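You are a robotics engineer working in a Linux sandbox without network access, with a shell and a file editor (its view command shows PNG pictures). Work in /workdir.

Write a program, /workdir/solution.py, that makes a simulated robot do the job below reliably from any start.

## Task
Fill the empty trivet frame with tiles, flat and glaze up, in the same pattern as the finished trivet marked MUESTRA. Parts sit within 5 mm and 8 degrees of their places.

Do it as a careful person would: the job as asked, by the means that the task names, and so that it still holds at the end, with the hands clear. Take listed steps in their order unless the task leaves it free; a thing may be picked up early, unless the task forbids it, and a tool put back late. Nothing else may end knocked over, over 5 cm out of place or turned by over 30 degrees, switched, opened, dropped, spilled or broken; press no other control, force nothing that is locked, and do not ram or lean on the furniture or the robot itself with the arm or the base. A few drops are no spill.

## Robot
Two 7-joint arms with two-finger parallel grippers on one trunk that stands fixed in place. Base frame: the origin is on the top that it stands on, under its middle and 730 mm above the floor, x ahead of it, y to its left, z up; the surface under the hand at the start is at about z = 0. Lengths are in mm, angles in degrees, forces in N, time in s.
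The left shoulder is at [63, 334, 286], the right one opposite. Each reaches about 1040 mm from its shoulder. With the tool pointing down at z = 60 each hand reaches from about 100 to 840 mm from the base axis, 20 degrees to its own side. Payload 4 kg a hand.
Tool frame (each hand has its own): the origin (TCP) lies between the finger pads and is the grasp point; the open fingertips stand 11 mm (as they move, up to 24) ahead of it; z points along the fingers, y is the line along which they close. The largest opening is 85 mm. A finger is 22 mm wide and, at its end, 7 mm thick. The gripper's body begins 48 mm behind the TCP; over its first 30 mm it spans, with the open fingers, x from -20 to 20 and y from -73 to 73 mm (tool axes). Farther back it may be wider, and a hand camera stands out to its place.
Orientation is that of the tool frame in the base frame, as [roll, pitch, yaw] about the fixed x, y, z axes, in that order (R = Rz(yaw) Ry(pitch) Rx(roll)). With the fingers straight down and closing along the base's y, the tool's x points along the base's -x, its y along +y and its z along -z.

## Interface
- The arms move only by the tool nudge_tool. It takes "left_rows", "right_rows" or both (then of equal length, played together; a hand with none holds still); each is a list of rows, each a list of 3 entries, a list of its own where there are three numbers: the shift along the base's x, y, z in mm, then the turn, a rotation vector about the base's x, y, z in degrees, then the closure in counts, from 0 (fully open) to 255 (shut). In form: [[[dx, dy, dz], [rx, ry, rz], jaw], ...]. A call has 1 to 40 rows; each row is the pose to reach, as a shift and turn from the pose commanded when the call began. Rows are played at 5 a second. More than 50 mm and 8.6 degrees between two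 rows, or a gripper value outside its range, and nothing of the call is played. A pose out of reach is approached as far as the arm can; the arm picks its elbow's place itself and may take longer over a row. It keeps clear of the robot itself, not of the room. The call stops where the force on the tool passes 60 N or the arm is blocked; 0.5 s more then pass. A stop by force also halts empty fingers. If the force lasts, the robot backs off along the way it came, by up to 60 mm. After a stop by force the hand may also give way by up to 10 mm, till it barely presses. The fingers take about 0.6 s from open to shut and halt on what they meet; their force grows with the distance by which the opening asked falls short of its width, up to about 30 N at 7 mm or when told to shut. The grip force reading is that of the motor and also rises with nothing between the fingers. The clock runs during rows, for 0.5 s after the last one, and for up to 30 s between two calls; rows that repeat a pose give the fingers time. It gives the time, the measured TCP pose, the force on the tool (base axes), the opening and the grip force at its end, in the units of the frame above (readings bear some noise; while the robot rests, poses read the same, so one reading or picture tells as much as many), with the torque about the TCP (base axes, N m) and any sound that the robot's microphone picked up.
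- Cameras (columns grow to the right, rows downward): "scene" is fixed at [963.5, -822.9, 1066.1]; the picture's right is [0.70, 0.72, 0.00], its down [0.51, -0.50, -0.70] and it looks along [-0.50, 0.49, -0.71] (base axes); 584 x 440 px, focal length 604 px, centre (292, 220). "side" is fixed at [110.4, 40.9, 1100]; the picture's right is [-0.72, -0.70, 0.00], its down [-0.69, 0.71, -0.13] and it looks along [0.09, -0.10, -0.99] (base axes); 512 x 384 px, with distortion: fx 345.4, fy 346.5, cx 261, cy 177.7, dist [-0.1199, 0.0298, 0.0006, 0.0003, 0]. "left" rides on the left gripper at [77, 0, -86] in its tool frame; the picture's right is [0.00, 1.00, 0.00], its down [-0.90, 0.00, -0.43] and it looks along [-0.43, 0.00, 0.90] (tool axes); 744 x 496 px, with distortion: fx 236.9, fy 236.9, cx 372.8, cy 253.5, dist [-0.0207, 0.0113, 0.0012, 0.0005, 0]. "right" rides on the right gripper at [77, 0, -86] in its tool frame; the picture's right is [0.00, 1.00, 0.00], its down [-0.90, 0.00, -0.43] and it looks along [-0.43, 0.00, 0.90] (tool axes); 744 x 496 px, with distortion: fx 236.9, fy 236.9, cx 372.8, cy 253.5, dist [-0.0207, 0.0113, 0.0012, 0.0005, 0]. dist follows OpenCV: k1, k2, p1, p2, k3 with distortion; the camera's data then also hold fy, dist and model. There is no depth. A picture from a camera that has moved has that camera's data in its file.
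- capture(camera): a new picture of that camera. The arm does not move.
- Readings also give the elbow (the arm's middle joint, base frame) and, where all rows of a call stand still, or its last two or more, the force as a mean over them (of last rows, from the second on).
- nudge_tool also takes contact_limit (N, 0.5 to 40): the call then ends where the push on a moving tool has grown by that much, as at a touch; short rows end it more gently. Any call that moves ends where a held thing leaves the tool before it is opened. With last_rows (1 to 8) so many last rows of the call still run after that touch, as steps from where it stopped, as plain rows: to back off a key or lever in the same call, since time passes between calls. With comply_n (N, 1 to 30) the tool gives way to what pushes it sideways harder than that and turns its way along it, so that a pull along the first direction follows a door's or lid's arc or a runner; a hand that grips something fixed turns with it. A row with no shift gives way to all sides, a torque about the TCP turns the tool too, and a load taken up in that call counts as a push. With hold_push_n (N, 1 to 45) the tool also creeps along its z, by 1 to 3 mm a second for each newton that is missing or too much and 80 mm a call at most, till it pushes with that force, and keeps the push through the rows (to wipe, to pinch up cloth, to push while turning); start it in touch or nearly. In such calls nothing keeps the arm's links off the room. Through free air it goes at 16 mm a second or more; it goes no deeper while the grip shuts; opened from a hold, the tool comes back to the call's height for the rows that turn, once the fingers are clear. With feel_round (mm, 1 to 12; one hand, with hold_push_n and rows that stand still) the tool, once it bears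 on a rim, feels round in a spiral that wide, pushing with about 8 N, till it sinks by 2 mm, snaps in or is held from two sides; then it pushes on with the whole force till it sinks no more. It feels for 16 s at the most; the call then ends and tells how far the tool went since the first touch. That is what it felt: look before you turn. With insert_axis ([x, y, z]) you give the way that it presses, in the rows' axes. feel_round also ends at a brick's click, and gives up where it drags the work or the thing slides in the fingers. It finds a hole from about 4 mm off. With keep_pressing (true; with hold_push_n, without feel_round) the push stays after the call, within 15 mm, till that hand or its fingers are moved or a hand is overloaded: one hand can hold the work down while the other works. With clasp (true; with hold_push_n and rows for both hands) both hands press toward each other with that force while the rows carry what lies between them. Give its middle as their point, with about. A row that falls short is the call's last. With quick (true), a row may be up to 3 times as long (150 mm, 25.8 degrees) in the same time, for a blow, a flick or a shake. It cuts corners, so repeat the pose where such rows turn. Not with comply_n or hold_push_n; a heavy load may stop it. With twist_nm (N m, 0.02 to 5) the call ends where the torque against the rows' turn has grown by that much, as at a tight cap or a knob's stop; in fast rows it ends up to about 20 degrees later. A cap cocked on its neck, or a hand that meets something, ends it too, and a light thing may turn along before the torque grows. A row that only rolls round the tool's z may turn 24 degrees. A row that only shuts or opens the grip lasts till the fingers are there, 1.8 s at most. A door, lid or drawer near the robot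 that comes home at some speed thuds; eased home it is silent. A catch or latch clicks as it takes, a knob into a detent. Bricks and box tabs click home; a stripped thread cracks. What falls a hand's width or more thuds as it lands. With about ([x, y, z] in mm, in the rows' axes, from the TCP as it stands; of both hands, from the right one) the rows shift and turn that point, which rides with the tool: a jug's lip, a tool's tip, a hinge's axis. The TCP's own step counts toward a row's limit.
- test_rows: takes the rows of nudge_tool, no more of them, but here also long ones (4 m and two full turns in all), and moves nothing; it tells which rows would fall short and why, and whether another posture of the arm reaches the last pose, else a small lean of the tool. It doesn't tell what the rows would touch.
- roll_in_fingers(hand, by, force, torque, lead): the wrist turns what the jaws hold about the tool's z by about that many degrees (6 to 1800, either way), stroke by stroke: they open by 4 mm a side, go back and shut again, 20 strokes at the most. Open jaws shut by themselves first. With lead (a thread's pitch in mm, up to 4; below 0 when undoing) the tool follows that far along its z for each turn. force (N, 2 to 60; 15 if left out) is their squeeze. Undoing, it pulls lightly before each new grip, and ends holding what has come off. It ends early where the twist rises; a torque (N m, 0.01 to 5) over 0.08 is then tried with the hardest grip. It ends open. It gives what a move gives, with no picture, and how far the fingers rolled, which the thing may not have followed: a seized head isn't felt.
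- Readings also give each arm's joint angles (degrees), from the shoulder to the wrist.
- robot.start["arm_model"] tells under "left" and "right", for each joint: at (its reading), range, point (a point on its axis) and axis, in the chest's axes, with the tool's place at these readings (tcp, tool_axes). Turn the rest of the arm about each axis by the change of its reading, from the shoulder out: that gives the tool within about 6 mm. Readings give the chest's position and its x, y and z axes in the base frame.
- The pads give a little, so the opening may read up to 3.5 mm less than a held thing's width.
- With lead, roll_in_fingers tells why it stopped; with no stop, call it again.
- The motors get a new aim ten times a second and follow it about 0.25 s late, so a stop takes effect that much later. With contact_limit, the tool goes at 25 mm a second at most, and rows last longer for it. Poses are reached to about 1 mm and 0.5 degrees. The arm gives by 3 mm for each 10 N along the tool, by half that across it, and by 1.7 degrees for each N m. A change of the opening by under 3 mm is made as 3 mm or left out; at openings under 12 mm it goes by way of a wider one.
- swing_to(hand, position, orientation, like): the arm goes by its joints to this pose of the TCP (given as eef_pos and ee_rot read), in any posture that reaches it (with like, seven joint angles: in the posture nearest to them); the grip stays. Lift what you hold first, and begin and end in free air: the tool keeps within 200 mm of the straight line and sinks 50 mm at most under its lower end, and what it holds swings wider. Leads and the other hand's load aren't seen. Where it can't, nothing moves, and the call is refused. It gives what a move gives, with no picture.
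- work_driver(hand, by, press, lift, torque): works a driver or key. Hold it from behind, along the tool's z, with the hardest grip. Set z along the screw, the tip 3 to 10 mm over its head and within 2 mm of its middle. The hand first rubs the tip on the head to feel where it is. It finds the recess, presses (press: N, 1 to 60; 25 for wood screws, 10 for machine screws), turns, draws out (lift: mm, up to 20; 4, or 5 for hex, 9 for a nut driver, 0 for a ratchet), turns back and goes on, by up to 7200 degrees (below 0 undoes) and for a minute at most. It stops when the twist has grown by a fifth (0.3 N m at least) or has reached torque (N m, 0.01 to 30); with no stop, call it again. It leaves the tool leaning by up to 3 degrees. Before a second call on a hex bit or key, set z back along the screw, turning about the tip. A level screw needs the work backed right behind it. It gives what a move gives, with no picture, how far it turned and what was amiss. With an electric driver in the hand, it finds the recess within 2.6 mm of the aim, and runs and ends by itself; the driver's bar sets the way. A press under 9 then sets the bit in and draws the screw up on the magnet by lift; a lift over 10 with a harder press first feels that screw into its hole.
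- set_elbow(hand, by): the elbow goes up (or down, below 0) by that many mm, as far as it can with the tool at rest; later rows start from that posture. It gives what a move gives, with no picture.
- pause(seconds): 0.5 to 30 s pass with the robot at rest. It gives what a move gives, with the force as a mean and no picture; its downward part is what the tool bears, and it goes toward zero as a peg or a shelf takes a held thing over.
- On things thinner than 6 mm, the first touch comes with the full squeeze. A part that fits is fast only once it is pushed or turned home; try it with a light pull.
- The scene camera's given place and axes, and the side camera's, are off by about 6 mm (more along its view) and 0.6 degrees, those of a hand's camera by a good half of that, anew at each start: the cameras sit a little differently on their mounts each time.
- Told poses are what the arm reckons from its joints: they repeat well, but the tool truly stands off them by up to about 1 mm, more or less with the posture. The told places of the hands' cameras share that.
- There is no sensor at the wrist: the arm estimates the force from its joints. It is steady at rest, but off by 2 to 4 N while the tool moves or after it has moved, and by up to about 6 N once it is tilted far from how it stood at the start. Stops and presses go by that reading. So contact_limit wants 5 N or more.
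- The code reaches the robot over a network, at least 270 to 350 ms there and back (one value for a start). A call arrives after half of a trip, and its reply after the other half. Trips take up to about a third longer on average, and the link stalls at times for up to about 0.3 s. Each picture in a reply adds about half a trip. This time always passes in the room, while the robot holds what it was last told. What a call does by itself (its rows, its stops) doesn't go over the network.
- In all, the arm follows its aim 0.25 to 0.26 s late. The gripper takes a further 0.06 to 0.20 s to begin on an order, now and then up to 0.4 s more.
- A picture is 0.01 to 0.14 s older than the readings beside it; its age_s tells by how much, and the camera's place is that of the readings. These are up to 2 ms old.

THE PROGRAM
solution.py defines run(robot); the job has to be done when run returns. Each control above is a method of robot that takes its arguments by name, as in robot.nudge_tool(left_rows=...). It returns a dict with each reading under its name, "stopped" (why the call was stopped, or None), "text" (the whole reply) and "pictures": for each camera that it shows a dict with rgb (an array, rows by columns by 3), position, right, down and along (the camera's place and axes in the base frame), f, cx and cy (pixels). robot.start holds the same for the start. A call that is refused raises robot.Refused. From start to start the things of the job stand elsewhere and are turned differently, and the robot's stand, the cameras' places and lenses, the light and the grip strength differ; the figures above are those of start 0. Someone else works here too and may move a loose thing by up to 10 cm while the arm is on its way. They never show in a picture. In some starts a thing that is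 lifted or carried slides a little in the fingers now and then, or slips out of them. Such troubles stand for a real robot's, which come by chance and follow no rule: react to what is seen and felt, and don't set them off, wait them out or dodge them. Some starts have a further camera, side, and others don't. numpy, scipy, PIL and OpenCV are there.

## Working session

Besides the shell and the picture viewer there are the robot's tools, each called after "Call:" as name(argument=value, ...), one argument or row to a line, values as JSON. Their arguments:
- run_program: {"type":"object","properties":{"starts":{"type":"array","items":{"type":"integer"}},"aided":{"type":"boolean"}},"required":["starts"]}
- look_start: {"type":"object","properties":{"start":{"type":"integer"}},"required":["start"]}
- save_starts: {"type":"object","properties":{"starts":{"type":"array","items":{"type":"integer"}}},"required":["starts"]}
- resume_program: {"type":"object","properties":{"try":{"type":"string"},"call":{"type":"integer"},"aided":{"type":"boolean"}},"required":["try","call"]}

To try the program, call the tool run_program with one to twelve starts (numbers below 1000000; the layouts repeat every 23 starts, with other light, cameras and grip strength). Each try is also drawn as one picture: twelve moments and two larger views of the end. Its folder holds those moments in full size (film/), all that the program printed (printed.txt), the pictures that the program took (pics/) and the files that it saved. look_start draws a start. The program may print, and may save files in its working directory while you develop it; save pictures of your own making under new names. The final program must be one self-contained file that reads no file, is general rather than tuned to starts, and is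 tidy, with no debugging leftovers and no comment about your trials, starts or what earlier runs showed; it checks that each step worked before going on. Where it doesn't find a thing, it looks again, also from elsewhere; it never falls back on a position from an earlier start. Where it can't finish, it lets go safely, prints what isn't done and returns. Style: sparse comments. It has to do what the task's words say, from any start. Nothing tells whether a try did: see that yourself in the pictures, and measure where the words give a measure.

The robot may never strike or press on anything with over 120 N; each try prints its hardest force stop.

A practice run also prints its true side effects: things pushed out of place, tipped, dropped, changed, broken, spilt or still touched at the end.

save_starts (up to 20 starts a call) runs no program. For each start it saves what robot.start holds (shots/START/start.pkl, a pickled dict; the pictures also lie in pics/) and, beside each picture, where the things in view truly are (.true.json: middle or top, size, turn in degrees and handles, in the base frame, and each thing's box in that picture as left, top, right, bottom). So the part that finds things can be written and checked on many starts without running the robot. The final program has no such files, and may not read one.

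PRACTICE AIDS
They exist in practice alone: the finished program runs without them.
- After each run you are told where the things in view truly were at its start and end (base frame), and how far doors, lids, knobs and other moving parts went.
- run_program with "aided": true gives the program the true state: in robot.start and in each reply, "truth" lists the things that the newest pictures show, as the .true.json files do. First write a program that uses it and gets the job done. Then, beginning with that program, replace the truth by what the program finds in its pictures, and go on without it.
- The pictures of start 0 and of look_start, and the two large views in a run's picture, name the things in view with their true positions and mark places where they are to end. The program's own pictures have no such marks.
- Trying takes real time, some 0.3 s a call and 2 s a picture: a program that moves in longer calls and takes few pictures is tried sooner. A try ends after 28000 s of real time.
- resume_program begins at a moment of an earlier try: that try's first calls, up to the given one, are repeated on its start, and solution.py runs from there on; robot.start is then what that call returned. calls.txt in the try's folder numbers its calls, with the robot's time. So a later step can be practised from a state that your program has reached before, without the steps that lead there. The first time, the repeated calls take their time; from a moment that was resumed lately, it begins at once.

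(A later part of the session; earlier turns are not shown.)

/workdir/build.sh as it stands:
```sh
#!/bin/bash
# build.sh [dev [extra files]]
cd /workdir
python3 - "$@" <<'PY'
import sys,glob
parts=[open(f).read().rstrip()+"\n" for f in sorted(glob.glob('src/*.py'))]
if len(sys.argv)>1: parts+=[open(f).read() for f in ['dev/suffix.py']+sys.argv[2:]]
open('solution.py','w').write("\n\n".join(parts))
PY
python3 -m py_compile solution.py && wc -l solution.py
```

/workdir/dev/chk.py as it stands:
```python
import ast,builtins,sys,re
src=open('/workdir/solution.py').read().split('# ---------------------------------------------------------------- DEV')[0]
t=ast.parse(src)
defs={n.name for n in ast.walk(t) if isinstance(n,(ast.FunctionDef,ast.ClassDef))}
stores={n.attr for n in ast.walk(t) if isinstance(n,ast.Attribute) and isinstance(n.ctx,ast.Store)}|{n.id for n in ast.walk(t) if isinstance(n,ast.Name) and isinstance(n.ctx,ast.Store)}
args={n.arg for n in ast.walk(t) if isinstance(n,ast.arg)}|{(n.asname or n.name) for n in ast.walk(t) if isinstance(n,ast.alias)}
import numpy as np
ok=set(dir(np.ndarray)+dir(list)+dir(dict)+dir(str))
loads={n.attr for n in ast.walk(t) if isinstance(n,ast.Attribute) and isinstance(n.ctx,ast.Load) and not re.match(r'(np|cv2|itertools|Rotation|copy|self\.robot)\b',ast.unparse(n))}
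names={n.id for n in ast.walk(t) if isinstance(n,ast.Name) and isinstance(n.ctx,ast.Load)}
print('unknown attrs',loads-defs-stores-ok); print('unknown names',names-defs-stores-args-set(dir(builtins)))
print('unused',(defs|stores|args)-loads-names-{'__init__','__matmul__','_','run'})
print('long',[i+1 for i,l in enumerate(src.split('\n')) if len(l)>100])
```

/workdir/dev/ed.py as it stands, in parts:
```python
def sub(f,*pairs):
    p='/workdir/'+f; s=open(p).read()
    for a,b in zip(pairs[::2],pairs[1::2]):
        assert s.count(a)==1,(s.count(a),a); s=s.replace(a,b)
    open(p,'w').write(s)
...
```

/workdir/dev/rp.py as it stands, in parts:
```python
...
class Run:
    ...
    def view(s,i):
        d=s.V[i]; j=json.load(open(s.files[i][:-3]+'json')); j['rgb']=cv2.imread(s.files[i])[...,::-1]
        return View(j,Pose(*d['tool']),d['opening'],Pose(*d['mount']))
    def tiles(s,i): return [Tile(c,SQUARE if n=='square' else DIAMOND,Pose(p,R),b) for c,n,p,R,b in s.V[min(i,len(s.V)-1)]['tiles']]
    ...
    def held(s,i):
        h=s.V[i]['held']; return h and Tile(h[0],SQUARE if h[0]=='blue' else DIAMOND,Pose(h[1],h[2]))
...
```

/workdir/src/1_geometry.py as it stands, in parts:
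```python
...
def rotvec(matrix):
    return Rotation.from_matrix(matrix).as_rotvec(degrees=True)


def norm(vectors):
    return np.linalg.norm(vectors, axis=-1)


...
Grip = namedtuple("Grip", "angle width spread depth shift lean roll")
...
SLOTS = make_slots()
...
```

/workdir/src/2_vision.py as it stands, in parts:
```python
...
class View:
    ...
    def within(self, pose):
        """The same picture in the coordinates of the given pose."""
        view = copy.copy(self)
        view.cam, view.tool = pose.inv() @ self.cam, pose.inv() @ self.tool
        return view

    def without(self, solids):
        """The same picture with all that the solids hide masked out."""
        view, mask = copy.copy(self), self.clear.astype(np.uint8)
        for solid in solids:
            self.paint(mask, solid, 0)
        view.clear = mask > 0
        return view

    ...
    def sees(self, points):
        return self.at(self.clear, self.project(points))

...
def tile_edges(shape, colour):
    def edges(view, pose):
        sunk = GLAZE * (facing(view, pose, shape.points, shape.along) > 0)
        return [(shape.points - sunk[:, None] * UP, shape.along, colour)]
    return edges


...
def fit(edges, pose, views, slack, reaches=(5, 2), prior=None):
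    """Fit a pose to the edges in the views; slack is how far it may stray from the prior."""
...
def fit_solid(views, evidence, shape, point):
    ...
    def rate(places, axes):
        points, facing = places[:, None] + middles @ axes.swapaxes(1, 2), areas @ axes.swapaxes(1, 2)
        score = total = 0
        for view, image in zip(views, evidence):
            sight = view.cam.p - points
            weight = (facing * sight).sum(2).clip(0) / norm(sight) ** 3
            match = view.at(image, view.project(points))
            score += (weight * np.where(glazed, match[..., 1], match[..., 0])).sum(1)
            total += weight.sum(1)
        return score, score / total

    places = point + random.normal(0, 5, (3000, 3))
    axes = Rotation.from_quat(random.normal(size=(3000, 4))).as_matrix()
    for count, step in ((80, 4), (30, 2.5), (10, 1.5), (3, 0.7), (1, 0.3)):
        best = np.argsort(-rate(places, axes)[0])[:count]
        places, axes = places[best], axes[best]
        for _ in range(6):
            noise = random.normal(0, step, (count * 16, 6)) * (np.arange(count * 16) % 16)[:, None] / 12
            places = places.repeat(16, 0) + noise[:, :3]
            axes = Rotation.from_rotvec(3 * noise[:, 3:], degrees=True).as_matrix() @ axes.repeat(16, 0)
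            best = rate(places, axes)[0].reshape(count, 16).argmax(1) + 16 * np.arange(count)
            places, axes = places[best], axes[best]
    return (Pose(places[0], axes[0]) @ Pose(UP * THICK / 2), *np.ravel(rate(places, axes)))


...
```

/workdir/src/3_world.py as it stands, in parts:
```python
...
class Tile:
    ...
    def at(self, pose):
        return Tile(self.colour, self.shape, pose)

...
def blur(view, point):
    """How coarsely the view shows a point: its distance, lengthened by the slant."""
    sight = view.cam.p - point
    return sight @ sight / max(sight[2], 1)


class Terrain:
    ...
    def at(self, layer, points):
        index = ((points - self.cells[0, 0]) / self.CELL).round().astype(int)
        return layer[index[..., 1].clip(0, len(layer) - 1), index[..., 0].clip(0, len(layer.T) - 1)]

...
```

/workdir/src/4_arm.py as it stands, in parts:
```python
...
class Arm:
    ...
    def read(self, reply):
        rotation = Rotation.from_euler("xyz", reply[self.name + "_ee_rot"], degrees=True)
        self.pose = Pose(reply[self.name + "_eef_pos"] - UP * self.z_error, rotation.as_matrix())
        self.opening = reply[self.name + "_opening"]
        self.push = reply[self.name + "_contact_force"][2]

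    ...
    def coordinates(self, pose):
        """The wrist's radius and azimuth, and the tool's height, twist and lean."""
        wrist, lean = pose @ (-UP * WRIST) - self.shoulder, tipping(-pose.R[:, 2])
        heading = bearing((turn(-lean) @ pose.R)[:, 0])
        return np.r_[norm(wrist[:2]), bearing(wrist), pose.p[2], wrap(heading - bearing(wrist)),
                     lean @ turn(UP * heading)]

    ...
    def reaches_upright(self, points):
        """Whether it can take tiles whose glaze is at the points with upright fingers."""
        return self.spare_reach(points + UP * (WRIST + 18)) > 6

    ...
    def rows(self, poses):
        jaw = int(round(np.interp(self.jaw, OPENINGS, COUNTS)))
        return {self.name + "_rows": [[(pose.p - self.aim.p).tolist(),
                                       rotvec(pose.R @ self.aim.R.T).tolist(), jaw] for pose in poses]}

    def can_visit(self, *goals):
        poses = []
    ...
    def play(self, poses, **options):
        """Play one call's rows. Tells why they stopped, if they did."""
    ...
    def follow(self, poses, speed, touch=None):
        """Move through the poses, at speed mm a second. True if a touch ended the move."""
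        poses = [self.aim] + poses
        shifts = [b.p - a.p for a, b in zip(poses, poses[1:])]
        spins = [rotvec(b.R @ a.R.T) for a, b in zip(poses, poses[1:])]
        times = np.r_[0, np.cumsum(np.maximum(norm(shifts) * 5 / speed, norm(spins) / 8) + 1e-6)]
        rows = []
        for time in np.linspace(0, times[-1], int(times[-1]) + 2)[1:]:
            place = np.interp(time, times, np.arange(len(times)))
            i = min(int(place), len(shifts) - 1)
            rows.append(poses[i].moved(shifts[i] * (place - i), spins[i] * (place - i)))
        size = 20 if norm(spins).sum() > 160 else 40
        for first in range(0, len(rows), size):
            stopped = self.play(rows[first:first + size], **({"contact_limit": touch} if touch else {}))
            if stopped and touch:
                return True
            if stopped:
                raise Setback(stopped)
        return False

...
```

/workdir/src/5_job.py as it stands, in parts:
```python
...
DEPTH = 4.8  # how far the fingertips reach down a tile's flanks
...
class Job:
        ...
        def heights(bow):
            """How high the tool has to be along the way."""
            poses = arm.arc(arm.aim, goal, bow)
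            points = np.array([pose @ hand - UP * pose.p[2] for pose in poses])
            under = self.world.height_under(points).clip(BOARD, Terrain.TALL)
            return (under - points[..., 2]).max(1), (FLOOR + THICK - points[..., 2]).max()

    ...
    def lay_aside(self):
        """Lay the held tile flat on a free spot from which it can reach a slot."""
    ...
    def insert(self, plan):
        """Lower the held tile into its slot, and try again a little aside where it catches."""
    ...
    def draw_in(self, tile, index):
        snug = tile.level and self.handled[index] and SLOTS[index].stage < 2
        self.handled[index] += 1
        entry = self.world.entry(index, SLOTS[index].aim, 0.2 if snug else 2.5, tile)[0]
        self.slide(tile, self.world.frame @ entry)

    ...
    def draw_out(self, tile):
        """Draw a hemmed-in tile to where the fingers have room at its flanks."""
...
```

```bash
cd /workdir && sed -n 1,330p src/5_job.py
```

```text
# ---------------------------------------------------------------- the job

DEPTH = 4.8  # how far the fingertips reach down a tile's flanks
NARROW = 13.0  # the opening for pressing on a tile
FLIP = 124  # the lean of a grip that stands an upside-down tile on its edge
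RELAY = 9.0  # the cost of laying a tile down on its way
PATIENCE = 24  # rounds without a newly seated tile

Plan = namedtuple("Plan", "cost arm tile grip index aim")


def cheapest(plans):
    return sorted(plans, key=lambda plan: plan.cost)


def crowding(room):
    return 0.4 * max(0, 4 - room) ** 2


def flank_grips(shape):
    """Grips from above and below, with costs for a poor hold and for the steps to follow."""
    for (angle, width), play in itertools.product(shape.grips, (14, 7)):
        spread, by_tips = min(width + play, OPENINGS[-1]), width > shape.width
        for depth, lean, roll in itertools.product((9, 7, 4), range(-36, 37, 12), (0, -12, 12)):
            bite = depth + (11 * abs(lean) - width * abs(roll)) / 115
            cost = 0.3 * max(0, 8 - bite) ** 2 + abs(lean) / 12 + abs(roll) / 6 + 4 * by_tips
            if bite > 2.5:
                yield Grip(angle, width, spread, depth, 0, lean, roll), cost
                yield Grip(angle, width, spread, THICK - depth, 0, lean + 180, roll), cost + 30
        if by_tips or shape is SQUARE:
            for depth, side in itertools.product((8, 10.5), (1, -1)):
                yield Grip(angle, width, spread, depth, -8 * side, FLIP * side, 0), 12


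def face_grips(shape, span):
    for (angle, _), skew, play, shift in itertools.product(
            shape.grips[:4], (0, -20, 20, -40, 40), (20, 9), range(0, 9, 2)):
        grip = Grip(angle + 90 + skew, THICK, round(span) + play, THICK / 2, shift, 90, 90)
        yield grip, shift + abs(skew) / 6


def rough_grips(tile):
    """The tile as the closing fingers will turn it, and its grips with their costs."""
    if tile.pose.tilt <= STANDING:
        return tile, dict(flank_grips(tile.shape))
    tip, middle = tipping(tile.pose.R[:, 2]), tile.pose @ Pose(-UP * THICK / 2)
    upright = middle.moved(0, tip * (90 / norm(tip) - 1)) @ Pose(UP * THICK / 2)
    normal = upright.R[:, 2]
    overhang, span = -8 * tile.pose.R[2, 2] * normal, np.ptp(tile.solid @ normal)
    return tile.at(upright.moved(overhang)), dict(face_grips(tile.shape, span))


def laying_attitude(held):
    """The tool's attitude in which a held tile lies flat, topples onto its back or stands."""
    upright = downward([0, 0, 0], 0)
    tip = tipping((upright @ held.pose).R[:, 2])
    rest = (0, 38, 90, 180)[np.searchsorted([55, 110, 137], norm(tip))]
    return upright.moved(0, tip * (rest / (norm(tip) + 1e-9) - 1))


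class Job:
    def __init__(self, robot):
        self.robot = robot
        self.arms = [Arm(robot, "right"), Arm(robot, "left")]
        self.world = World([arm.shoulder for arm in self.arms] + [np.zeros(3)])
        self.failures = []
        self.handled = Counter()  # how often a tile was set or drawn into each slot
        self.surveys, self.surveyed = 0, False

    def use(self, arm):
        for other in self.arms:
            if other is not arm:
                other.park()
        self.arm = arm

    def arm_for(self, point):
        return min(self.arms, key=lambda arm: (not arm.reaches_upright(point),
                                               norm(arm.shoulder - point) - 200 * (arm is self.arm)))

    # Looking

    def look(self, pose=None):
        if pose:
            self.arm.travel(pose)
        view = self.arm.view()
        self.world.update(view)
        return view

    def look_at(self, point, z=HOVER):
        twist = np.clip(self.arm.twist(self.arm.aim), -100, 100)
        return self.look(self.arm.viewpoint(point, twist, z))

    def survey(self):
        """Look over the whole table, each time from other places."""
        heading, ahead = [(0, 0), (50, 50), (-50, -25)][self.surveys % 3]
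        self.surveys += 1
        views = []
        for arm in self.arms:
            arm.park()
            self.use(arm)
            for x, y in ((480, 130), (290, 130), (450, 420), (235, 575)):
                pose = downward([x + ahead, y * arm.side, 260], heading * arm.side)
                views.append((arm, self.look(pose)))
                if self.world.frame_seen and not arm.calibrated:
                    self.calibrate()
        self.world.tiles = list(self.world.seated().values())
        for arm, view in views:
            view.cam = view.tool @ arm.mount
            self.world.update(view)
        self.surveyed = True

    def lacking(self):
        """The colours and shapes of the tiles that have yet to be found."""
        needed = Counter(zip(self.world.pattern, [slot.shape for slot in SLOTS]))
        return needed - Counter((tile.colour, tile.shape) for tile in self.world.tiles)

    def missing(self):
        if self.world.frame_lost or not self.world.sample:
            return ["the empty frame" if self.world.frame_lost else "the sample"]
        return [f"a {colour} {shape.name}" for colour, shape in self.lacking().elements()]

    def look_around(self, point):
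        """Seek what has gone from a place, from above and from two sides."""
        for twist in (0, -70, 70):
            self.look(self.arm.viewpoint(point, twist, 210))
            if not self.missing():
                return

    def look_at_frame(self):
        for z in (130, 260):
            self.look_at(self.world.frame.p, z)
            if self.world.frame_seen:
                return
        self.world.frame_lost = True
        raise Setback("the frame is no longer where it was seen")

    def check_flatness(self):
        """Look at the seated tiles from two sides, which shows those that hang by a tip."""
        arm, world = self.arm, self.world
        first = np.copysign(80, arm.twist(arm.aim))
        views = [self.look(arm.viewpoint(world.frame.p, twist, 130)) for twist in (first, -first)]
        if not world.frame_seen:
            self.look_at_frame()
        for tile in world.seated().values():
            result = world.refit(tile, views)
            if result and result.pose.p[2] > FLOOR + THICK + 2:
                tile.pose = result.pose

    def calibrate(self):
        """Touch the frame's floor for the hand's height, then fit its camera's mount."""
        arm, world = self.arm, self.world
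        self.look_at_frame()
        for point in world.frame @ np.vstack([UP * FLOOR, square(50, FLOOR)]):
            touching = downward(point + UP * fingertip(0), bearing(point - arm.shoulder))
            if arm.reaches(touching) and world.room(touching @ finger_points(0)).min() > 1:
                arm.travel(touching.moved(UP * 40), opening=0)
                if arm.follow([touching.moved(UP * 3)], 25, touch=12):
                    raise Setback("the fingers met something on their way down")
                free = arm.push
                arm.follow([touching.moved(-UP * 2.5)], 5, touch=14)
                if arm.push > free + 3 and abs(arm.pose.p[2] - touching.p[2]) < 2.5:
                    arm.z_error = arm.pose.p[2] - touching.p[2]
                    arm.aim = arm.aim.moved(-UP * arm.z_error)
                break
        views = []
        for twist, z in ((-120, 70), (-40, 70), (40, 70), (120, 70), (0, 200)):
            pose = arm.viewpoint(world.frame.p, twist, z)
            if world.room(pose @ HAND_POINTS).min() > 5 and arm.can_visit(pose):
                arm.travel(pose)
                views.append(arm.view())
        mount = calibrate(arm.mount, views, world.frame)
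        if not mount:
            raise Setback("the views of the frame disagree")
        arm.mount, arm.calibrated = mount, True

    # Planning

    def due(self):
        """The empty slots whose turn it is."""
        seated = self.world.seated()
        empty = [index for index in range(len(SLOTS)) if index not in seated]
        return [index for index in empty if SLOTS[index].stage == min(SLOTS[i].stage for i in empty)]

    def suits(self, tile, index):
        return tile.colour == self.world.pattern[index] and tile.shape is SLOTS[index].shape

    def wanted(self):
        return [tile for tile in self.world.loose()
                if any(self.suits(tile, index) for index in self.due())]

    def hand_room(self, poses, grips, skip):
        """The room around the hand for each grip of a tile at the matching pose."""
        points = [pose @ grip_pose(grip) @ np.vstack([finger_points(grip.width, grip.spread),
                                                      HAND_POINTS])
                  for pose, grip in zip(poses, grips)]
        return self.world.room(np.array(points), skip).min(1) if points else []

    def picks(self, arm, tile, grips):
        """The grips by which the arm can take the tile, with their costs."""
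        grips = [grip for grip in grips if arm.reaches(tile.pose @ grip_pose(grip))]
        for grip, room in zip(grips, self.hand_room([tile.pose] * len(grips), grips, tile)):
            pose = tile.pose @ grip_pose(grip)
            tried = sum(0.5 + 5 * (other is arm and norm(rotvec(pose.R @ failed.R.T)) < 8)
                        for other, failed in self.failures if norm(failed.p - pose.p) < 25)
            if room > 0.3 and tried < 15:
                yield grip, (crowding(room) + tried + (arm.twist(pose) / 90) ** 2
                             + 2 * (arm is not self.arm) + 6 / (grip.spread - grip.width))

    def direct_plans(self, arms, tiles, leans):
        """Ways to take a level tile and set it straight into its slot."""
        world, plans = self.world, []
        for arm, tile in itertools.product(arms, tiles):
            slots = [index for index in self.due() if self.suits(tile, index)]
            if not (slots and tile.level):
                continue
            shifts = (0, -5, 5) if SLOTS[slots[0]].stage == 1 else (0,)
            picks = list(self.picks(arm, tile, [
                Grip(angle, width, width + play, DEPTH - abs(lean) / 10, shift, lean, 0)
                for angle, width in tile.shape.grips[:4] for play in (12, 6)
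                for shift in shifts for lean in leans]))
            options = [Plan(cost, arm, tile, grip, index, SLOTS[index].aim.moved(0, UP * yaw))
                       for grip, cost in picks for index in slots
                       for yaw in range(0, 360, tile.shape.period)]
            options = [plan for plan in options
                       if arm.reaches(world.frame @ plan.aim @ grip_pose(plan.grip))]
            lift = UP * (DEPTH + 2) * (SLOTS[slots[0]].stage == 2)
            rooms = self.hand_room([world.frame @ plan.aim.moved(lift) for plan in options],
                                   [plan.grip._replace(spread=plan.grip.width + 5)
                                    for plan in options], tile)
            for plan, room in zip(options, rooms):
                first, last = (pose @ grip_pose(plan.grip)
                               for pose in (tile.pose, world.frame @ plan.aim))
                shared = all(other.reaches_upright(world.frame @ plan.aim.p) for other in self.arms)
                plans.append(plan._replace(
                    cost=plan.cost + crowding(room + 2) + norm(last.p - first.p) / 150 + 2 * shared
                    + (arm.twist(last) / 90) ** 2 + abs(arm.twist(last) - arm.twist(first)) / 120
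                    + 0.6 * abs(plan.grip.lean)))
        return cheapest(plans)

    def rough_plans(self, arms, tiles):
        """Ways to take a tile anyhow, to lay it down flat where it can be taken well."""
        plans = []
        for arm, (tile, grips) in itertools.product(arms, map(rough_grips, tiles)):
            from_above = [grip for grip in grips if (tile.pose @ grip_pose(grip)).R[2, 2] < -0.5]
            for grip, cost in self.picks(arm, tile, from_above):
                pose = tile.pose @ grip_pose(grip)
                cost += RELAY + grips[grip] + 10 * abs(pose.R[2, 1]) + pose.tilt / 20
                plans.append(Plan(cost, arm, tile, grip, None, None))
        return cheapest(plans)

    def can_flip(self, tile):
        grips = [grip for grip, _ in flank_grips(tile.shape) if abs(grip.lean) == FLIP]
        return all(any(any(self.picks(arm, tile.at(tile.pose.moved(0, UP * yaw)), grips))
                       for arm in self.arms) for yaw in (-8, 8))

    def slot_near(self, tile, limit):
        """The slot of its colour into which a tile can still be drawn, or None."""
        seated = self.world.seated()
        for index, slot in enumerate(SLOTS):
            if (self.suits(tile, index) and max(tile.miss(self.world.frame @ slot.aim)) < limit
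                    and self.handled[index] < 5 and seated.get(index, tile) is tile):
                return index
        return None

    def strays(self):
        """Tiles that lie in or over the frame, far from any slot of theirs."""
        opening = hull(self.world.frame @ square(INNER, 0))
        return [tile for tile in self.world.loose() if self.slot_near(tile, 10) is None
                and gap(hull(tile.solid), opening, np.zeros(2)) < 0]

    def plans(self, arms, tiles):
        plans = self.direct_plans(arms, tiles, [0])
        if not plans or plans[0].cost > RELAY:
            plans += self.direct_plans(arms, tiles, [-10, 10]) + self.rough_plans(arms, tiles)
        return cheapest(plans)

    # Handling

    def inspect(self, tile, twist=0):
        """Look at a tile from close by, and from a second side if it does not lie flat."""
        arm, world, place = self.arm, self.world, tile.pose.p
        twist = np.clip(twist, -100, 100)
        view = self.look(arm.viewpoint(place, twist))
        near = [other for other in world.tiles if other.colour == tile.colour
                and norm(other.pose.p - place) < 25 and other.shown_by(view)]
        if tile not in near:
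            world.forget(tile)
        if not near:
            raise Setback(f"a {tile.colour} tile is no longer where it was seen")
        tile = min(near, key=lambda other: norm(other.pose.p - place))
        if not tile.level:
            arm.travel(arm.viewpoint(tile.pose.p, twist - np.copysign(110, twist)))
            tile = world.triangulate(tile, [view, arm.view()])
        if not tile:
            raise Setback("a tile does not lie as it seemed to")
        return tile

    def take(self, plan):
        arm, tile, grip = self.arm, plan.tile, plan.grip
        goal = tile.pose @ grip_pose(grip)
        self.failures.append((arm, goal))
        closing = goal.R[:, 1]
        above = goal.moved((UP - closing * closing[2]) * 28)
        arm.travel(above.moved(UP * max(0, HOVER - 10 - above.p[2])), opening=grip.spread)
        if arm.follow([above, goal], 25, touch=12) and norm(arm.pose.p - goal.p) > 2:
            raise Setback("the fingers met something on their way down")
        arm.settle(goal, 0.7)
        self.world.forget(tile)
        arm.grip(0)
        if abs(arm.opening - grip.width) > (4.5 if plan.aim is None else 2):
            arm.grip(grip.spread)
            raise Setback("the fingers did not close on the tile's flanks")
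        arm.held = tile.at(arm.pose.inv() @ tile.pose)
        if plan.aim:
            self.measure_hold(arm.view(), (3, 3, 0.01, 0.01, 0.01, 3))

    def measure_hold(self, view, slack):
        arm = self.arm
        edges = tile_edges(arm.held.shape, arm.held.colour)
        alike = [tile.solid for tile in self.world.tiles if tile.colour == arm.held.colour]
        result = fit(edges, arm.held.pose, [view.without(alike).within(view.tool)], slack, (12, 5, 2))
        if result.support > 0.7:
            arm.held = arm.held.at(result.pose)
        return result

    def look_while_holding(self):
        """Update the world and the hold. Tells how far the tile has moved in the fingers."""
        arm = self.arm
        view, before, moved = arm.view(), arm.held.solid, np.inf
```

```bash
cd /workdir && sed -n 331,640p src/5_job.py; cat dev/ed.py; cat dev/suffix.py
```

```text
        if arm.sees_held_glaze():
            result = self.measure_hold(view, (3, 1, 0.01, 0.01, 0.01, 1))
            if result.cost > 0.25 or norm(arm.held.solid - before).max() > 0.9:
                result = self.measure_hold(view, (6, 1, 3, 2, 15, 2))
            moved = norm(arm.held.solid - before).max() if result.support > 0.7 else moved
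        self.world.update(view.without([arm.pose @ arm.held.solid]))
        return moved

    def carry(self, goal):
        """Carry the held tile to a tool pose, low, and over as few things as may be."""
        arm = self.arm
        hand = np.vstack([arm.held.solid, arm.held.pose @ arm.held.shape.points[::3],
                          finger_points(arm.opening)[72::3], HAND_POINTS])

        def heights(bow):
            """How high the tool has to be along the way."""
            poses = arm.arc(arm.aim, goal, bow)
            points = np.array([pose @ hand - UP * pose.p[2] for pose in poses])
            under = self.world.height_under(points).clip(BOARD, Terrain.TALL)
            return (under - points[..., 2]).max(1), (FLOOR + THICK - points[..., 2]).max()

        ways = {bow: heights(bow) for bow in range(-120, 81, 40)}
        bow = min(ways, key=lambda bow: ways[bow][0].max() + ways[bow][0].mean() + abs(bow + 20) / 20)
        z = max(ways[bow][0].max() + 8, ways[bow][1] + 8, goal.p[2])
        arm.rise(z)
        ends = [pose.moved(UP * (z - pose.p[2])) for pose in (arm.aim, goal)]
        arm.follow(arm.arc(*ends, bow) + [goal], 120)

    def release(self):
        """Let go of the held tile, note where it should lie, and draw the hand back."""
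        arm = self.arm
        tile, arm.held = arm.held.at(arm.pose @ arm.held.pose), None
        if tile.pose.R[2, 2] > 0.9:
            top = THICK + nearest(self.world.grounds(tile), tile.pose.p[2] - THICK)
            self.world.tiles.append(tile.at(tile.pose.levelled(top)))
        arm.grip(arm.opening + 5)
        arm.follow([arm.aim.moved(-arm.aim.R[:, 2] * [60, 60, 35])], 60)
        self.look_at(tile.pose.p)

    def lay_aside(self):
        """Lay the held tile flat on a free spot from which it can reach a slot."""
        arm, world = self.arm, self.world
        arm.rise(arm.pose.p[2] + FLOOR + THICK + 8 - (arm.pose @ arm.held.solid)[:, 2].min())
        self.look_while_holding()
        spots, lack = world.free_spots()
        cost = lack * 15 + norm(spots - arm.pose.p) + 0.3 * norm(spots - world.frame.p)
        slots = [world.frame @ slot.aim.p for index, slot in enumerate(SLOTS)
                 if self.suits(arm.held, index) and index not in world.seated()]
        takers = [other for other in self.arms if any(map(other.reaches_upright, slots))]
        cost += 1000 * np.all([other.spare_reach(spots + UP * (WRIST + 32)) < 25
                               for other in takers or self.arms], 0)
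        attitude = laying_attitude(arm.held)
        solid = attitude @ arm.held.solid
        attitude = attitude.moved(-np.r_[solid[:, :2].mean(0), solid[:, 2].min()])
        hand = np.vstack([finger_points(arm.opening, arm.opening + 5), HAND_POINTS])
        hand = hand[hand[:, 2] < 0]
        for spot in spots[np.argsort(cost)[:400:2]]:
            goals = [flat(spot, yaw) @ attitude for yaw in range(0, 360, 20)]
            goals = [goal for goal in goals if arm.reaches(goal) and abs(arm.twist(goal)) < 110
                     and world.room(goal @ hand).min() > 4]
            if (attitude @ arm.held.pose).R[2, 2] < -0.9:
                goals = [goal for goal in goals if self.can_flip(arm.held.at(goal @ arm.held.pose))]
            goals.sort(key=lambda goal: norm((arm.coordinates(goal) - arm.coordinates(arm.aim))[3:]))
            if goals and arm.can_visit(goals[0]):
                self.carry(goals[0].moved(UP * 24))
                self.look_while_holding()
                if world.height_under(arm.pose @ arm.held.solid).max() > BOARD:
                    raise Setback("the spot for a tile is no longer free")
                break
        self.put_down()

    def put_down(self):
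        arm, world = self.arm, self.world
        points = arm.pose @ np.vstack([arm.held.solid, finger_points(arm.opening, arm.opening + 5)])
        ground = BOARD * (world.terrain.at(world.terrain.off_board, points[:8].mean(0)) < 0)
        level = ground + (0.5 if arm.sees_held_glaze() else -2)
        arm.follow([arm.aim.moved(UP * (level - points[:, 2].min()))], 12, touch=8)
        self.release()

    def insert(self, plan):
        """Lower the held tile into its slot, and try again a little aside where it catches."""
        arm, world = self.arm, self.world
        over = UP * (THICK + 6)

        def tool(pose):
            return world.frame @ pose @ arm.held.pose.inv()

        self.carry(tool(plan.aim.moved(over)))
        for aside in ([0, 0, 0], [0, 0, 0], [0, 1, 0], [0, -1, 0], [2, 0, 0], [-2, 0, 0]):
            if self.look_while_holding() > 1.2:
                raise Setback("the tile has slid in the fingers")
            if not world.frame_seen:
                raise Setback("the frame is no longer where it was seen")
            entry, play = world.entry(plan.index, plan.aim, 2.5)
            if play < 0.2:
                raise Setback("a slot is too narrow")
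            entry = entry @ Pose(aside)
            self.glide(tool(entry.moved(UP * (THICK + 2))))
            arm.settle(tool(entry.moved(UP * (THICK + 2))))
            fingers = tool(entry) @ finger_points(arm.opening, arm.opening + 5)
            lift = next((lift for lift in np.arange(1, 10, 0.2)
                         if world.room(fingers + UP * lift).min() > 0.7), None)
            if lift is None:
                raise Setback("the fingers have no room at a slot")
            goal = tool(entry.moved(UP * lift))
            self.glide(goal)
            if arm.pose.p[2] < goal.p[2] + 1.2 and self.look_while_holding() < 1.2:
                if lift < 3 and SLOTS[plan.index].stage < 2:
                    home = world.entry(plan.index, plan.aim, 0.2)[0]
                    self.glide(tool(home.moved(UP * (lift - 0.7))))
                self.handled[plan.index] = 1
                return self.release()
            arm.follow([arm.aim.moved(UP * (tool(entry.moved(over)).p[2] - arm.aim.p[2]))], 40)
        raise Setback("the tile catches at its slot")

    def glide(self, goal):
        """A short, slow, guarded move that allows for the arm's present error."""
        arm = self.arm
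        error = np.clip(arm.aim.p - arm.pose.p, -1, 1)
        spin = np.clip(rotvec(arm.aim.R @ arm.pose.R.T), -0.5, 0.5)
        arm.follow([goal.moved(error, spin)], 6, touch=9)

    def slide(self, tile, goal):
        """Press the fingertips on a tile and draw it along to a pose."""
        shift = (goal.p - tile.pose.p) * [1, 1, 0]
        spin = UP * wrap(goal.yaw - tile.pose.yaw, tile.shape.period)
        hand, options = np.vstack([finger_points(NARROW), HAND_POINTS]), []
        top = tile.solid.mean(0)
        top[2] = min(top[2] + THICK / 2 + tile.pose.tilt / 4, tile.solid[:, 2].max())
        for arm, angle in itertools.product(self.arms, range(0, 360, 30)):
            first = downward(top + UP * fingertip(NARROW), tile.pose.yaw + angle)
            ends = [first, first.moved(shift, spin)]
            if all(map(arm.reaches, ends)):
                room = min(self.world.room(pose @ hand - UP, tile).min() for pose in ends)
                cost = crowding(room) + 2 * (arm is not self.arm) + (arm.twist(first) / 90) ** 2
                options += [(cost, arm, first)] if room > -1.5 else []
        if not options:
            raise Setback("the fingers have no room over a tile")
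        _, arm, first = min(options, key=lambda option: option[0])
        self.use(arm)
        arm.travel(first.moved(UP * 45), opening=NARROW)
        free = arm.push
        arm.follow([first.moved(UP * 4)], 25, touch=9)
        arm.follow([arm.aim.moved(-UP * 9)], 6, touch=9)
        start = arm.pose
        pressing = arm.aim.moved(UP * np.clip((arm.push - free - 6) / STIFFNESS, -2, 2))
        arm.follow([pressing, pressing.moved(shift, spin)], 8)
        arm.settle(Pose([*(start.p + shift)[:2], arm.pose.p[2]]), 0.8)
        tile.pose = tile.pose.moved(shift, spin)
        self.look_at(tile.pose.p)

    def draw_in(self, tile, index):
        snug = tile.level and self.handled[index] and SLOTS[index].stage < 2
        self.handled[index] += 1
        entry = self.world.entry(index, SLOTS[index].aim, 0.2 if snug else 2.5, tile)[0]
        self.slide(tile, self.world.frame @ entry)

    def adjust(self):
        """Draw a tile that lies only roughly in its slot into place. True if there was one."""
        world, options = self.world, []
        tight = [world.frame @ SLOTS[index].aim.p for index in self.due()
                 if world.entry(index, SLOTS[index].aim, 2.5)[1] < 0.5]
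        for tile in world.tiles:
            index = self.slot_near(tile, 10)
            if index is not None:
                shift, spin = tile.miss(world.frame @ SLOTS[index].aim)
                in_the_way = any(outside(hull(tile.solid), point) < 20 for point in tight)
                may_hang = not (tile.level and self.handled[index])
                error = shift + 0.4 * spin + 2 * in_the_way + 4 * may_hang
                options += [(error, index, tile)] if error > 3.1 else []
        if options:
            _, index, tile = max(options, key=lambda option: option[0])
            if not tile.level:
                self.use(self.arm_for(tile.pose.p))
                tile = self.inspect(tile)
            self.draw_in(tile, index)
        return bool(options)

    def draw_out(self, tile):
        """Draw a hemmed-in tile to where the fingers have room at its flanks."""
        world, options = self.world, []
        outline = tile.pose @ (tile.shape.points - UP * THICK / 2)
        outline[:, 2] -= THICK / 2 - 3
        level = flat(tile.solid.mean(0) + UP * THICK / 2, tile.pose.yaw)
        grips = [Grip(angle, width, width + 8, DEPTH, 0, 0, 0) for angle, width in tile.shape.grips[:4]]
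        least = min(0, world.room(outline, tile).min()) - 1
        for angle in range(0, 360, 20):
            for length in range(5, 46, 5):
                shift = unit(angle) * length
                if world.room(outline + shift, tile).min() < least:
                    break
                room = self.hand_room([level.moved(shift)] * 4, grips, tile).max()
                options.append((crowding(room) + length / 20, shift))
        if not options:
            raise Setback("a tile is hemmed in on all sides")
        self.slide(tile, tile.pose.moved(min(options, key=lambda option: option[0])[1]))

    def make_room(self, tile):
        """Look again at a tile that offers no grip, and draw it along if it still offers none."""
        self.use(self.arm_for(tile.pose.p))
        tile = self.inspect(tile)
        if tile in self.world.loose() and not self.execute(self.plans(self.arms, [tile])):
            index = self.slot_near(tile, 25)
            self.draw_out(tile) if index is None else self.draw_in(tile, index)

    # The whole

    def step(self, tiles):
        """Move one of the tiles."""
        plans = self.plans(self.arms, tiles)
        if not plans:
            return self.make_room(tiles[0])
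        _, arm, tile, grip, *_ = plans[0]
        pose = tile.pose @ grip_pose(grip)
        self.use(arm)
        self.failures.append((arm, pose))
        tile = self.inspect(tile, arm.twist(pose))
        doubt = self.failures.pop()
        if tile in self.world.loose() and not self.execute(self.plans([arm], [tile])):
            self.failures.append(doubt)

    def execute(self, plans):
        """Carry out the first plan that the arm can follow. True if there was one."""
        for plan in plans[:20]:
            poses = [plan.tile.pose @ grip_pose(plan.grip)]
            if plan.aim:
                poses.append(self.world.frame @ plan.aim @ grip_pose(plan.grip))
            self.use(plan.arm)
            if plan.arm.can_visit(*poses):
                self.take(plan)
                self.insert(plan) if plan.aim else self.lay_aside()
                return True
            self.failures.append((plan.arm, poses[0]))
        return False

    def turn_up(self):
        """Take a tile that shows its clay a step nearer to lying glaze up."""
        world = self.world
        place = min(world.clay, key=lambda place: norm(place - self.arm.pose.p))
        self.use(self.arm_for(place))
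        views = [self.look(self.arm.viewpoint(place, twist, back=-15)) for twist in (-110, 110, 0)]
        world.clay = [other for other in world.clay if norm(other - place) > 40]
        world.tiles = [tile for tile in world.tiles if tile.level or norm(tile.pose.p - place) > 30]
        tile = world.upset_tile(views, place, self.lacking())
        if tile and not self.execute(self.rough_plans(self.arms, [tile])):
            self.draw_out(tile)

    def advance(self):
        """Do the next thing that is needed. True once a last look shows the job done."""
        world = self.world
        fresh = [arm for arm in self.arms if not arm.calibrated]
        if self.arm.held:
            self.lay_aside()
        elif world.frame_lost or not (world.sample and self.surveyed):
            self.survey()
        elif fresh:
            self.use(fresh[0])
            self.calibrate()
        elif self.strays():
            self.step(self.strays())
        elif self.lacking() and world.clay:
            self.turn_up()
        elif not self.due():
            self.check_flatness()
            return not (self.strays() or self.adjust() or self.due())
        elif not self.wanted():
            self.survey()
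        elif not self.adjust():
            self.step(self.wanted())
        return False

    def work(self):
        idle = most = 0
        while idle < PATIENCE:
            try:
                if self.advance():
                    return
            except (Setback, self.robot.Refused) as setback:
                print(f"Trying again: {setback}")
                if not self.arm.held:
                    with suppress(Setback, self.robot.Refused):
                        self.look_around(self.arm.pose.p)
            seated = len(self.world.seated())
            idle, most = 0 if seated > most else idle + 1, max(most, seated)

    def finish(self):
        with suppress(Setback, self.robot.Refused):
            if self.arm.held:
                self.put_down()
        with suppress(Setback, self.robot.Refused):
            self.arm.park()
        empty = len(SLOTS) - len(self.world.seated())
        if empty:
            print(f"Not done: {empty} of the {len(SLOTS)} places lack a seated tile.",
                  *[f"Not found: {thing}." for thing in self.missing()])
        else:
            print("Done: all tiles lie flat in the sample's pattern.")


def run(robot):
    job = Job(robot)
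    job.work()
    job.finish()
def sub(f,*pairs):
    p='/workdir/'+f; s=open(p).read()
    for a,b in zip(pairs[::2],pairs[1::2]):
        assert s.count(a)==1,(s.count(a),a); s=s.replace(a,b)
    open(p,'w').write(s)
def cut(f,a,b,new):
    p='/workdir/'+f; s=open(p).read(); i=s.index(a); j=s.index(b,i) if b else len(s)
    open(p,'w').write(s[:i]+new+s[j:])
G,V,W,A,J=['src/'+n+'.py' for n in('1_geometry','2_vision','3_world','4_arm','5_job')]
# ---------------------------------------------------------------- DEV
import pickle, time, traceback
np.set_printoptions(precision=1, suppress=True, linewidth=200)
LOG = open("dev.txt", "w"); VIEWS = []; CLOCK = [0, 0]
def log(*a): print(f"[{CLOCK[0]:.0f} c{CLOCK[1]}]", *a, file=LOG, flush=True)
def P(p): return f"{p.p} y{p.yaw:.1f} t{tipping(p.R[:, 2] * np.sign(p.R[2, 2]))[:2]}"
class Spy:
    def __init__(s, r):
        s.r = r; s.start = r.start; s.Refused = r.Refused
        if r.start.get("t", 1) > 0:
            s.start = {**r.start, **r.pause(seconds=0.5), "pictures": {n: r.capture(camera=n)["pictures"][n] for n in ("left", "right")}}
    def __getattr__(s, n):
        def f(**k):
            CLOCK[1] += 1
            try: o = getattr(s.r, n)(**k)
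            except s.Refused as e: log("REFUSED", n, e); raise
            CLOCK[0] = o.get("t", CLOCK[0]); s.last = o
            if n == "test_rows" and "short" in o["text"]: log("TEST", o["text"][:260])
            if n == "swing_to": log("swing", o[k["hand"] + "_joint angles"], o["stopped"])
            if "sound" in o or "heard" in o.get("text", ""): log("SOUND", o["text"][-150:].replace("\n", "|"))
            return o
        return f
def hook(cls, name, after=None, before=None):
    old = getattr(cls, name)
    def new(self, *a, **k):
        if before: before(self, *a, **k)
        try: r = old(self, *a, **k)
        except Setback as e:
            if not getattr(e, "seen", 0): e.seen = 1; log("SETBACK", name, e)
            raise
        if after: after(self, r, *a, **k)
        return r
    setattr(cls, name, new)
hook(Arm, "play", lambda s, r, poses, **k: log("  play", s.name[0], len(poses), poses[-1].p, "e", s.pose.p - poses[-1].p, rotvec(s.pose.R @ poses[-1].R.T), "F", s.push, "op", s.opening, "J3/7", s.robot.last[s.name + "_joint angles"][2::4], r or ""))
def _v(s, v): VIEWS.append(dict(call=CLOCK[1], hand=s.name, tool=(s.pose.p, s.pose.R), mount=(s.mount.p, s.mount.R), opening=s.opening, held=s.held and (s.held.colour, s.held.pose.p, s.held.pose.R), frame=JOB.world.frame and (JOB.world.frame.p, JOB.world.frame.R), sample=JOB.world.sample and (JOB.world.sample.p, JOB.world.sample.R), pattern=JOB.world.pattern, tiles=[(t.colour, t.shape.name, t.pose.p, t.pose.R, t.blur) for t in JOB.world.tiles]))
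hook(Arm, "view", _v)
def _b(s, v): s._old = {t: t.pose for t in s.tiles}
def _a(s, r, v):
    log("  view", len(VIEWS) - 1, "frame", s.frame_seen and P(s.frame), "n", len(s.tiles), "seated", len(s.seated()), *[f"clay{c[:2]}" for c in s.clay], *[f"-{t.colour}{t.pose.p}" for t in s._old if t not in s.tiles], *[f"+{t.colour}{P(t.pose)}" for t in s.tiles if t not in s._old], *[f"~{t.colour}{P(t.pose)}" for t in s.tiles if t in s._old and norm(t.pose.p - s._old[t].p) > 5])
hook(World, "update", _a, _b)
hook(World, "entry", lambda s, r, i, aim, w, k=None: JOB.arm.held and log("  entry", w, r[0].p - SLOTS[i].pose.p, round(r[0].yaw - aim.yaw, 1), "play %.2f" % r[1]))
hook(Job, "survey", lambda s, r: log("SURVEY", s.missing(), s.world.pattern and "".join(c[0] for c in s.world.pattern), s.world.sample and P(s.world.sample)))
hook(Job, "calibrate", lambda s, r: log("CALIB", s.arm.name, "z %.2f" % s.arm.z_error, s.arm.mount.p, Rotation.from_matrix(s.arm.mount.R).as_euler("xyz", degrees=True).round(2).tolist()))
hook(Job, "take", None, lambda s, p: log("TAKE", p.arm.name, p.tile.colour, P(p.tile.pose), np.array(p.grip), "slot", p.index, "cost %.1f" % p.cost))
hook(Job, "measure_hold", lambda s, r, v, sl: log("  hold", "free" if sl[2] > 1 else "", r.pose.p.round(2).tolist(), P(r.pose).split("]", 1)[1], r.seen, "%.2f %.2f" % (r.support, r.cost)))
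hook(Job, "slide", lambda s, r, t, g: log("SLID", P(t.pose), t in s.world.tiles, seats(s.world)), lambda s, t, g: log("SLIDE", t.colour, P(t.pose), "to", P(g)))
hook(World, "triangulate", lambda s, r, t, v: log("TRI", t.colour, P(t.pose), "->", r and P(r.pose)))
hook(Job, "check_flatness", lambda s, r: log("FLAT", len(s.world.seated())))
hook(World, "upset_tile", lambda s, r, v, p, k: log("UPSET", p, r and (r.colour, r.solid.mean(0), r.pose.R[:, 2], r.pose.R[:, 0])))
def restore(job, name, call):
    """dev: take the trivets and mounts from an earlier try"""
    V = [d for d in pickle.load(open(f"/workdir/runs/{name}/views.pkl", "rb")) if d["call"] <= call] if isinstance(name, str) else name
    w, d = job.world, V[-1]
    w.frame, w.sample, w.pattern, w.frame_lost = Pose(*d["frame"]), Pose(*d["sample"]), d["pattern"], False
    for a in job.arms: a.mount, a.calibrated = Pose(*[d for d in V if d["hand"] == a.name][-1]["mount"]), True
    job.survey()
    job.handled.update(w.seated().keys())
def seats(w): return " ".join(f"{i}:{(SLOTS[i].aim.inv() @ w.frame.inv() @ t.pose).p[:2]}{wrap(t.pose.yaw - (w.frame @ SLOTS[i].pose).yaw, t.shape.period):+.1f}" for i, t in w.seated().items())
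hook(Job, "release", lambda s, r: log("RELEASED", seats(s.world)))
for n in ("inspect", "insert", "lay_aside", "step", "advance", "look_around", "make_room"): hook(Job, n)
def run(robot):
    global JOB
    JOB = job = Job(Spy(robot)); t0 = time.process_time()
    try:
        job.work(); job.finish()
    except Exception: traceback.print_exc(); log(traceback.format_exc()); print(traceback.format_exc()[-700:])
    w = job.world
    if w.frame and w.seated(): print("t", CLOCK, "cpu %.0f" % (time.process_time() - t0), "worst", np.max([t.miss(w.frame @ SLOTS[i].pose) for i, t in w.seated().items()], 0))
    pickle.dump(VIEWS, open("views.pkl", "wb"))
```

```bash
cd /workdir && cp -r src src_before_tidy && for f in src/*.py; do awk -v f=$f 'length>100 {print f":"NR": "$0}' $f; done
```

```text
src/2_vision.py:152:         visible = self.at(self.clear, pixels - 4 * normal) & self.at(self.clear, pixels + 4 * normal)
src/2_vision.py:231:             for points, along, colour in tile_edges(tile.shape, tile.colour)(view, pose @ tile.pose):
src/2_vision.py:328:         points, facing = places[:, None] + middles @ axes.swapaxes(1, 2), areas @ axes.swapaxes(1, 2)
src/2_vision.py:344:             noise = random.normal(0, step, (count * 16, 6)) * (np.arange(count * 16) % 16)[:, None] / 12
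src/2_vision.py:346:             axes = Rotation.from_rotvec(3 * noise[:, 3:], degrees=True).as_matrix() @ axes.repeat(16, 0)
src/3_world.py:256:         self.clay = [place for place in self.clay if blur(view, place) > 400 or not view.sees(place)]
src/4_arm.py:108:                                        rotvec(pose.R @ self.aim.R.T).tolist(), jaw] for pose in poses]}
src/4_arm.py:144:             stopped = self.play(rows[first:first + size], **({"contact_limit": touch} if touch else {}))
src/5_job.py:79:                                                norm(arm.shoulder - point) - 200 * (arm is self.arm)))
src/5_job.py:183:         return [index for index in empty if SLOTS[index].stage == min(SLOTS[i].stage for i in empty)]
src/5_job.py:322:         result = fit(edges, arm.held.pose, [view.without(alike).within(view.tool)], slack, (12, 5, 2))
src/5_job.py:353:         bow = min(ways, key=lambda bow: ways[bow][0].max() + ways[bow][0].mean() + abs(bow + 20) / 20)
src/5_job.py:393:             goals.sort(key=lambda goal: norm((arm.coordinates(goal) - arm.coordinates(arm.aim))[3:]))
src/5_job.py:515:         grips = [Grip(angle, width, width + 8, DEPTH, 0, 0, 0) for angle, width in tile.shape.grips[:4]]
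```

```bash
cd /workdir && python3 - <<'EOF'
exec(open('dev/ed.py').read())
sub(V,
'''        visible = self.at(self.clear, pixels - 4 * normal) & self.at(self.clear, pixels + 4 * normal)
''','''        visible = np.all([self.at(self.clear, pixels + side * normal) for side in (-4, 4)], 0)
''',
'''            for points, along, colour in tile_edges(tile.shape, tile.colour)(view, pose @ tile.pose):
                yield tile.pose @ points[::2], along[::2] @ tile.pose.R.T, colour
''','''            [(points, along, colour)] = tile_edges(tile.shape, tile.colour)(view, pose @ tile.pose)
            yield tile.pose @ points[::2], along[::2] @ tile.pose.R.T, colour
''',
'''        points, facing = places[:, None] + middles @ axes.swapaxes(1, 2), areas @ axes.swapaxes(1, 2)
''','''        points = places[:, None] + middles @ axes.swapaxes(1, 2)
        outward = areas @ axes.swapaxes(1, 2)
''',
'''weight = (facing * sight)''','''weight = (outward * sight)''',
'''        for _ in range(6):
            noise = random.normal(0, step, (count * 16, 6)) * (np.arange(count * 16) % 16)[:, None] / 12
            places = places.repeat(16, 0) + noise[:, :3]
            axes = Rotation.from_rotvec(3 * noise[:, 3:], degrees=True).as_matrix() @ axes.repeat(16, 0)
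''','''        scales = np.tile(np.arange(16) / 12, count)[:, None]
        for _ in range(6):
            noise = random.normal(0, step, (count * 16, 6)) * scales
            spins = Rotation.from_rotvec(3 * noise[:, 3:], degrees=True).as_matrix()
            places, axes = places.repeat(16, 0) + noise[:, :3], spins @ axes.repeat(16, 0)
''')
sub(W,
'''        self.clay = [place for place in self.clay if blur(view, place) > 400 or not view.sees(place)]
''','''        self.clay = [place for place in self.clay
                     if blur(view, place) > 400 or not view.sees(place)]
''')
sub(A,
'''        return {self.name + "_rows": [[(pose.p - self.aim.p).tolist(),
                                       rotvec(pose.R @ self.aim.R.T).tolist(), jaw] for pose in poses]}
''','''        return {self.name + "_rows": [
            [(pose.p - self.aim.p).tolist(), rotvec(pose.R @ self.aim.R.T).tolist(), jaw]
            for pose in poses]}
''',
'''        for first in range(0, len(rows), size):
            stopped = self.play(rows[first:first + size], **({"contact_limit": touch} if touch else {}))
''','''        options = {"contact_limit": touch} if touch else {}
        for first in range(0, len(rows), size):
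            stopped = self.play(rows[first:first + size], **options)
''')
sub(J,
'''        return min(self.arms, key=lambda arm: (not arm.reaches_upright(point),
                                               norm(arm.shoulder - point) - 200 * (arm is self.arm)))
''','''        return min(self.arms, key=lambda arm: (
            not arm.reaches_upright(point), norm(arm.shoulder - point) - 200 * (arm is self.arm)))
''',
'''        return [index for index in empty if SLOTS[index].stage == min(SLOTS[i].stage for i in empty)]
''','''        stage = min((SLOTS[index].stage for index in empty), default=None)
        return [index for index in empty if SLOTS[index].stage == stage]
''',
'''        result = fit(edges, arm.held.pose, [view.without(alike).within(view.tool)], slack, (12, 5, 2))
''','''        in_hand = view.without(alike).within(view.tool)
        result = fit(edges, arm.held.pose, [in_hand], slack, (12, 5, 2))
''',
'''        ways = {bow: heights(bow) for bow in range(-120, 81, 40)}
        bow = min(ways, key=lambda bow: ways[bow][0].max() + ways[bow][0].mean() + abs(bow + 20) / 20)
        z = max(ways[bow][0].max() + 8, ways[bow][1] + 8, goal.p[2])
''','''        def cost(bow):
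            needed = heights(bow)[0]
            return needed.max() + needed.mean() + abs(bow + 20) / 20

        bow = min(range(-120, 81, 40), key=cost)
        needed, least = heights(bow)
        z = max(needed.max() + 8, least + 8, goal.p[2])
''',
'''            """How high the tool has to be along the way."""
''','''            """How high the tool has to be along the way, and to pass over seated tiles."""
''',
'''            goals.sort(key=lambda goal: norm((arm.coordinates(goal) - arm.coordinates(arm.aim))[3:]))
''','''            goals.sort(key=lambda goal: norm(arm.coordinates(goal)[3:] - twist_and_lean))
''',
'''        hand = hand[hand[:, 2] < 0]
''','''        hand, twist_and_lean = hand[hand[:, 2] < 0], arm.coordinates(arm.aim)[3:]
''',
'''        grips = [Grip(angle, width, width + 8, DEPTH, 0, 0, 0) for angle, width in tile.shape.grips[:4]]
''','''        grips = [Grip(angle, width, width + 8, DEPTH, 0, 0, 0)
                 for angle, width in tile.shape.grips[:4]]
''',
'''            self.draw_out(tile) if index is None else self.draw_in(tile, index)
''','''            if index is None:
                self.draw_out(tile)
            else:
                self.draw_in(tile, index)
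''',
'''                self.insert(plan) if plan.aim else self.lay_aside()
''','''                if plan.aim:
                    self.insert(plan)
                else:
                    self.lay_aside()
''')
EOF
./build.sh && python3 dev/chk.py; ls runs | tail -12; cat dev/ev.sh dev/lg.sh; for r in runs/024_*; do echo $r; grep -c . $r/dev.txt; grep SETBACK $r/dev.txt | cut -c1-120; done
```

```text
1827 solution.py
unknown attrs {'support', 'as_matrix', '_replace', 'elements'}
unknown names {'setback'}
unused set()
long []
020_start8
021_start8
022_start14
023_start18
024_start11
024_start12
024_start13
024_start16
024_start20
024_start21
024_start22
024_start9
#!/bin/bash
grep -v "  play\|  view\|  hold\|  entry\|RELEASED\|swing" runs/$1/dev.txt | sed 's/t\[-0\.  0\.\]//g; s/  */ /g; s/\[ /[/g' | cut -c1-${3:-170} | head -${2:-40}
#!/bin/bash
# lg.sh run from to  (call numbers)
awk -v a=$2 -v b=$3 '{c=$2; gsub(/[c\]]/,"",c); if (c+0>=a && c+0<=b) print}' $(ls -d runs/$1* | head -1)/dev.txt | sed 's/t\[-0\.  0\.\]//g; s/  */ /g; s/\[ /[/g' | cut -c1-${4:-230}
runs/024_start11
383
runs/024_start12
430
runs/024_start13
612
[370 c209] SETBACK play the tile slipped out of the fingers
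[419 c229] SETBACK take the fingers did not close on the tile's flanks
[798 c423] SETBACK play the tile slipped out of the fingers
runs/024_start16
446
runs/024_start20
474
runs/024_start21
466
[365 c203] SETBACK play the tile slipped out of the fingers
[656 c382] SETBACK play the tile slipped out of the fingers
runs/024_start22
458
runs/024_start9
496
[144 c73] SETBACK play the tile slipped out of the fingers
[414 c236] SETBACK play the tile slipped out of the fingers
[610 c356] SETBACK play the tile slipped out of the fingers
```

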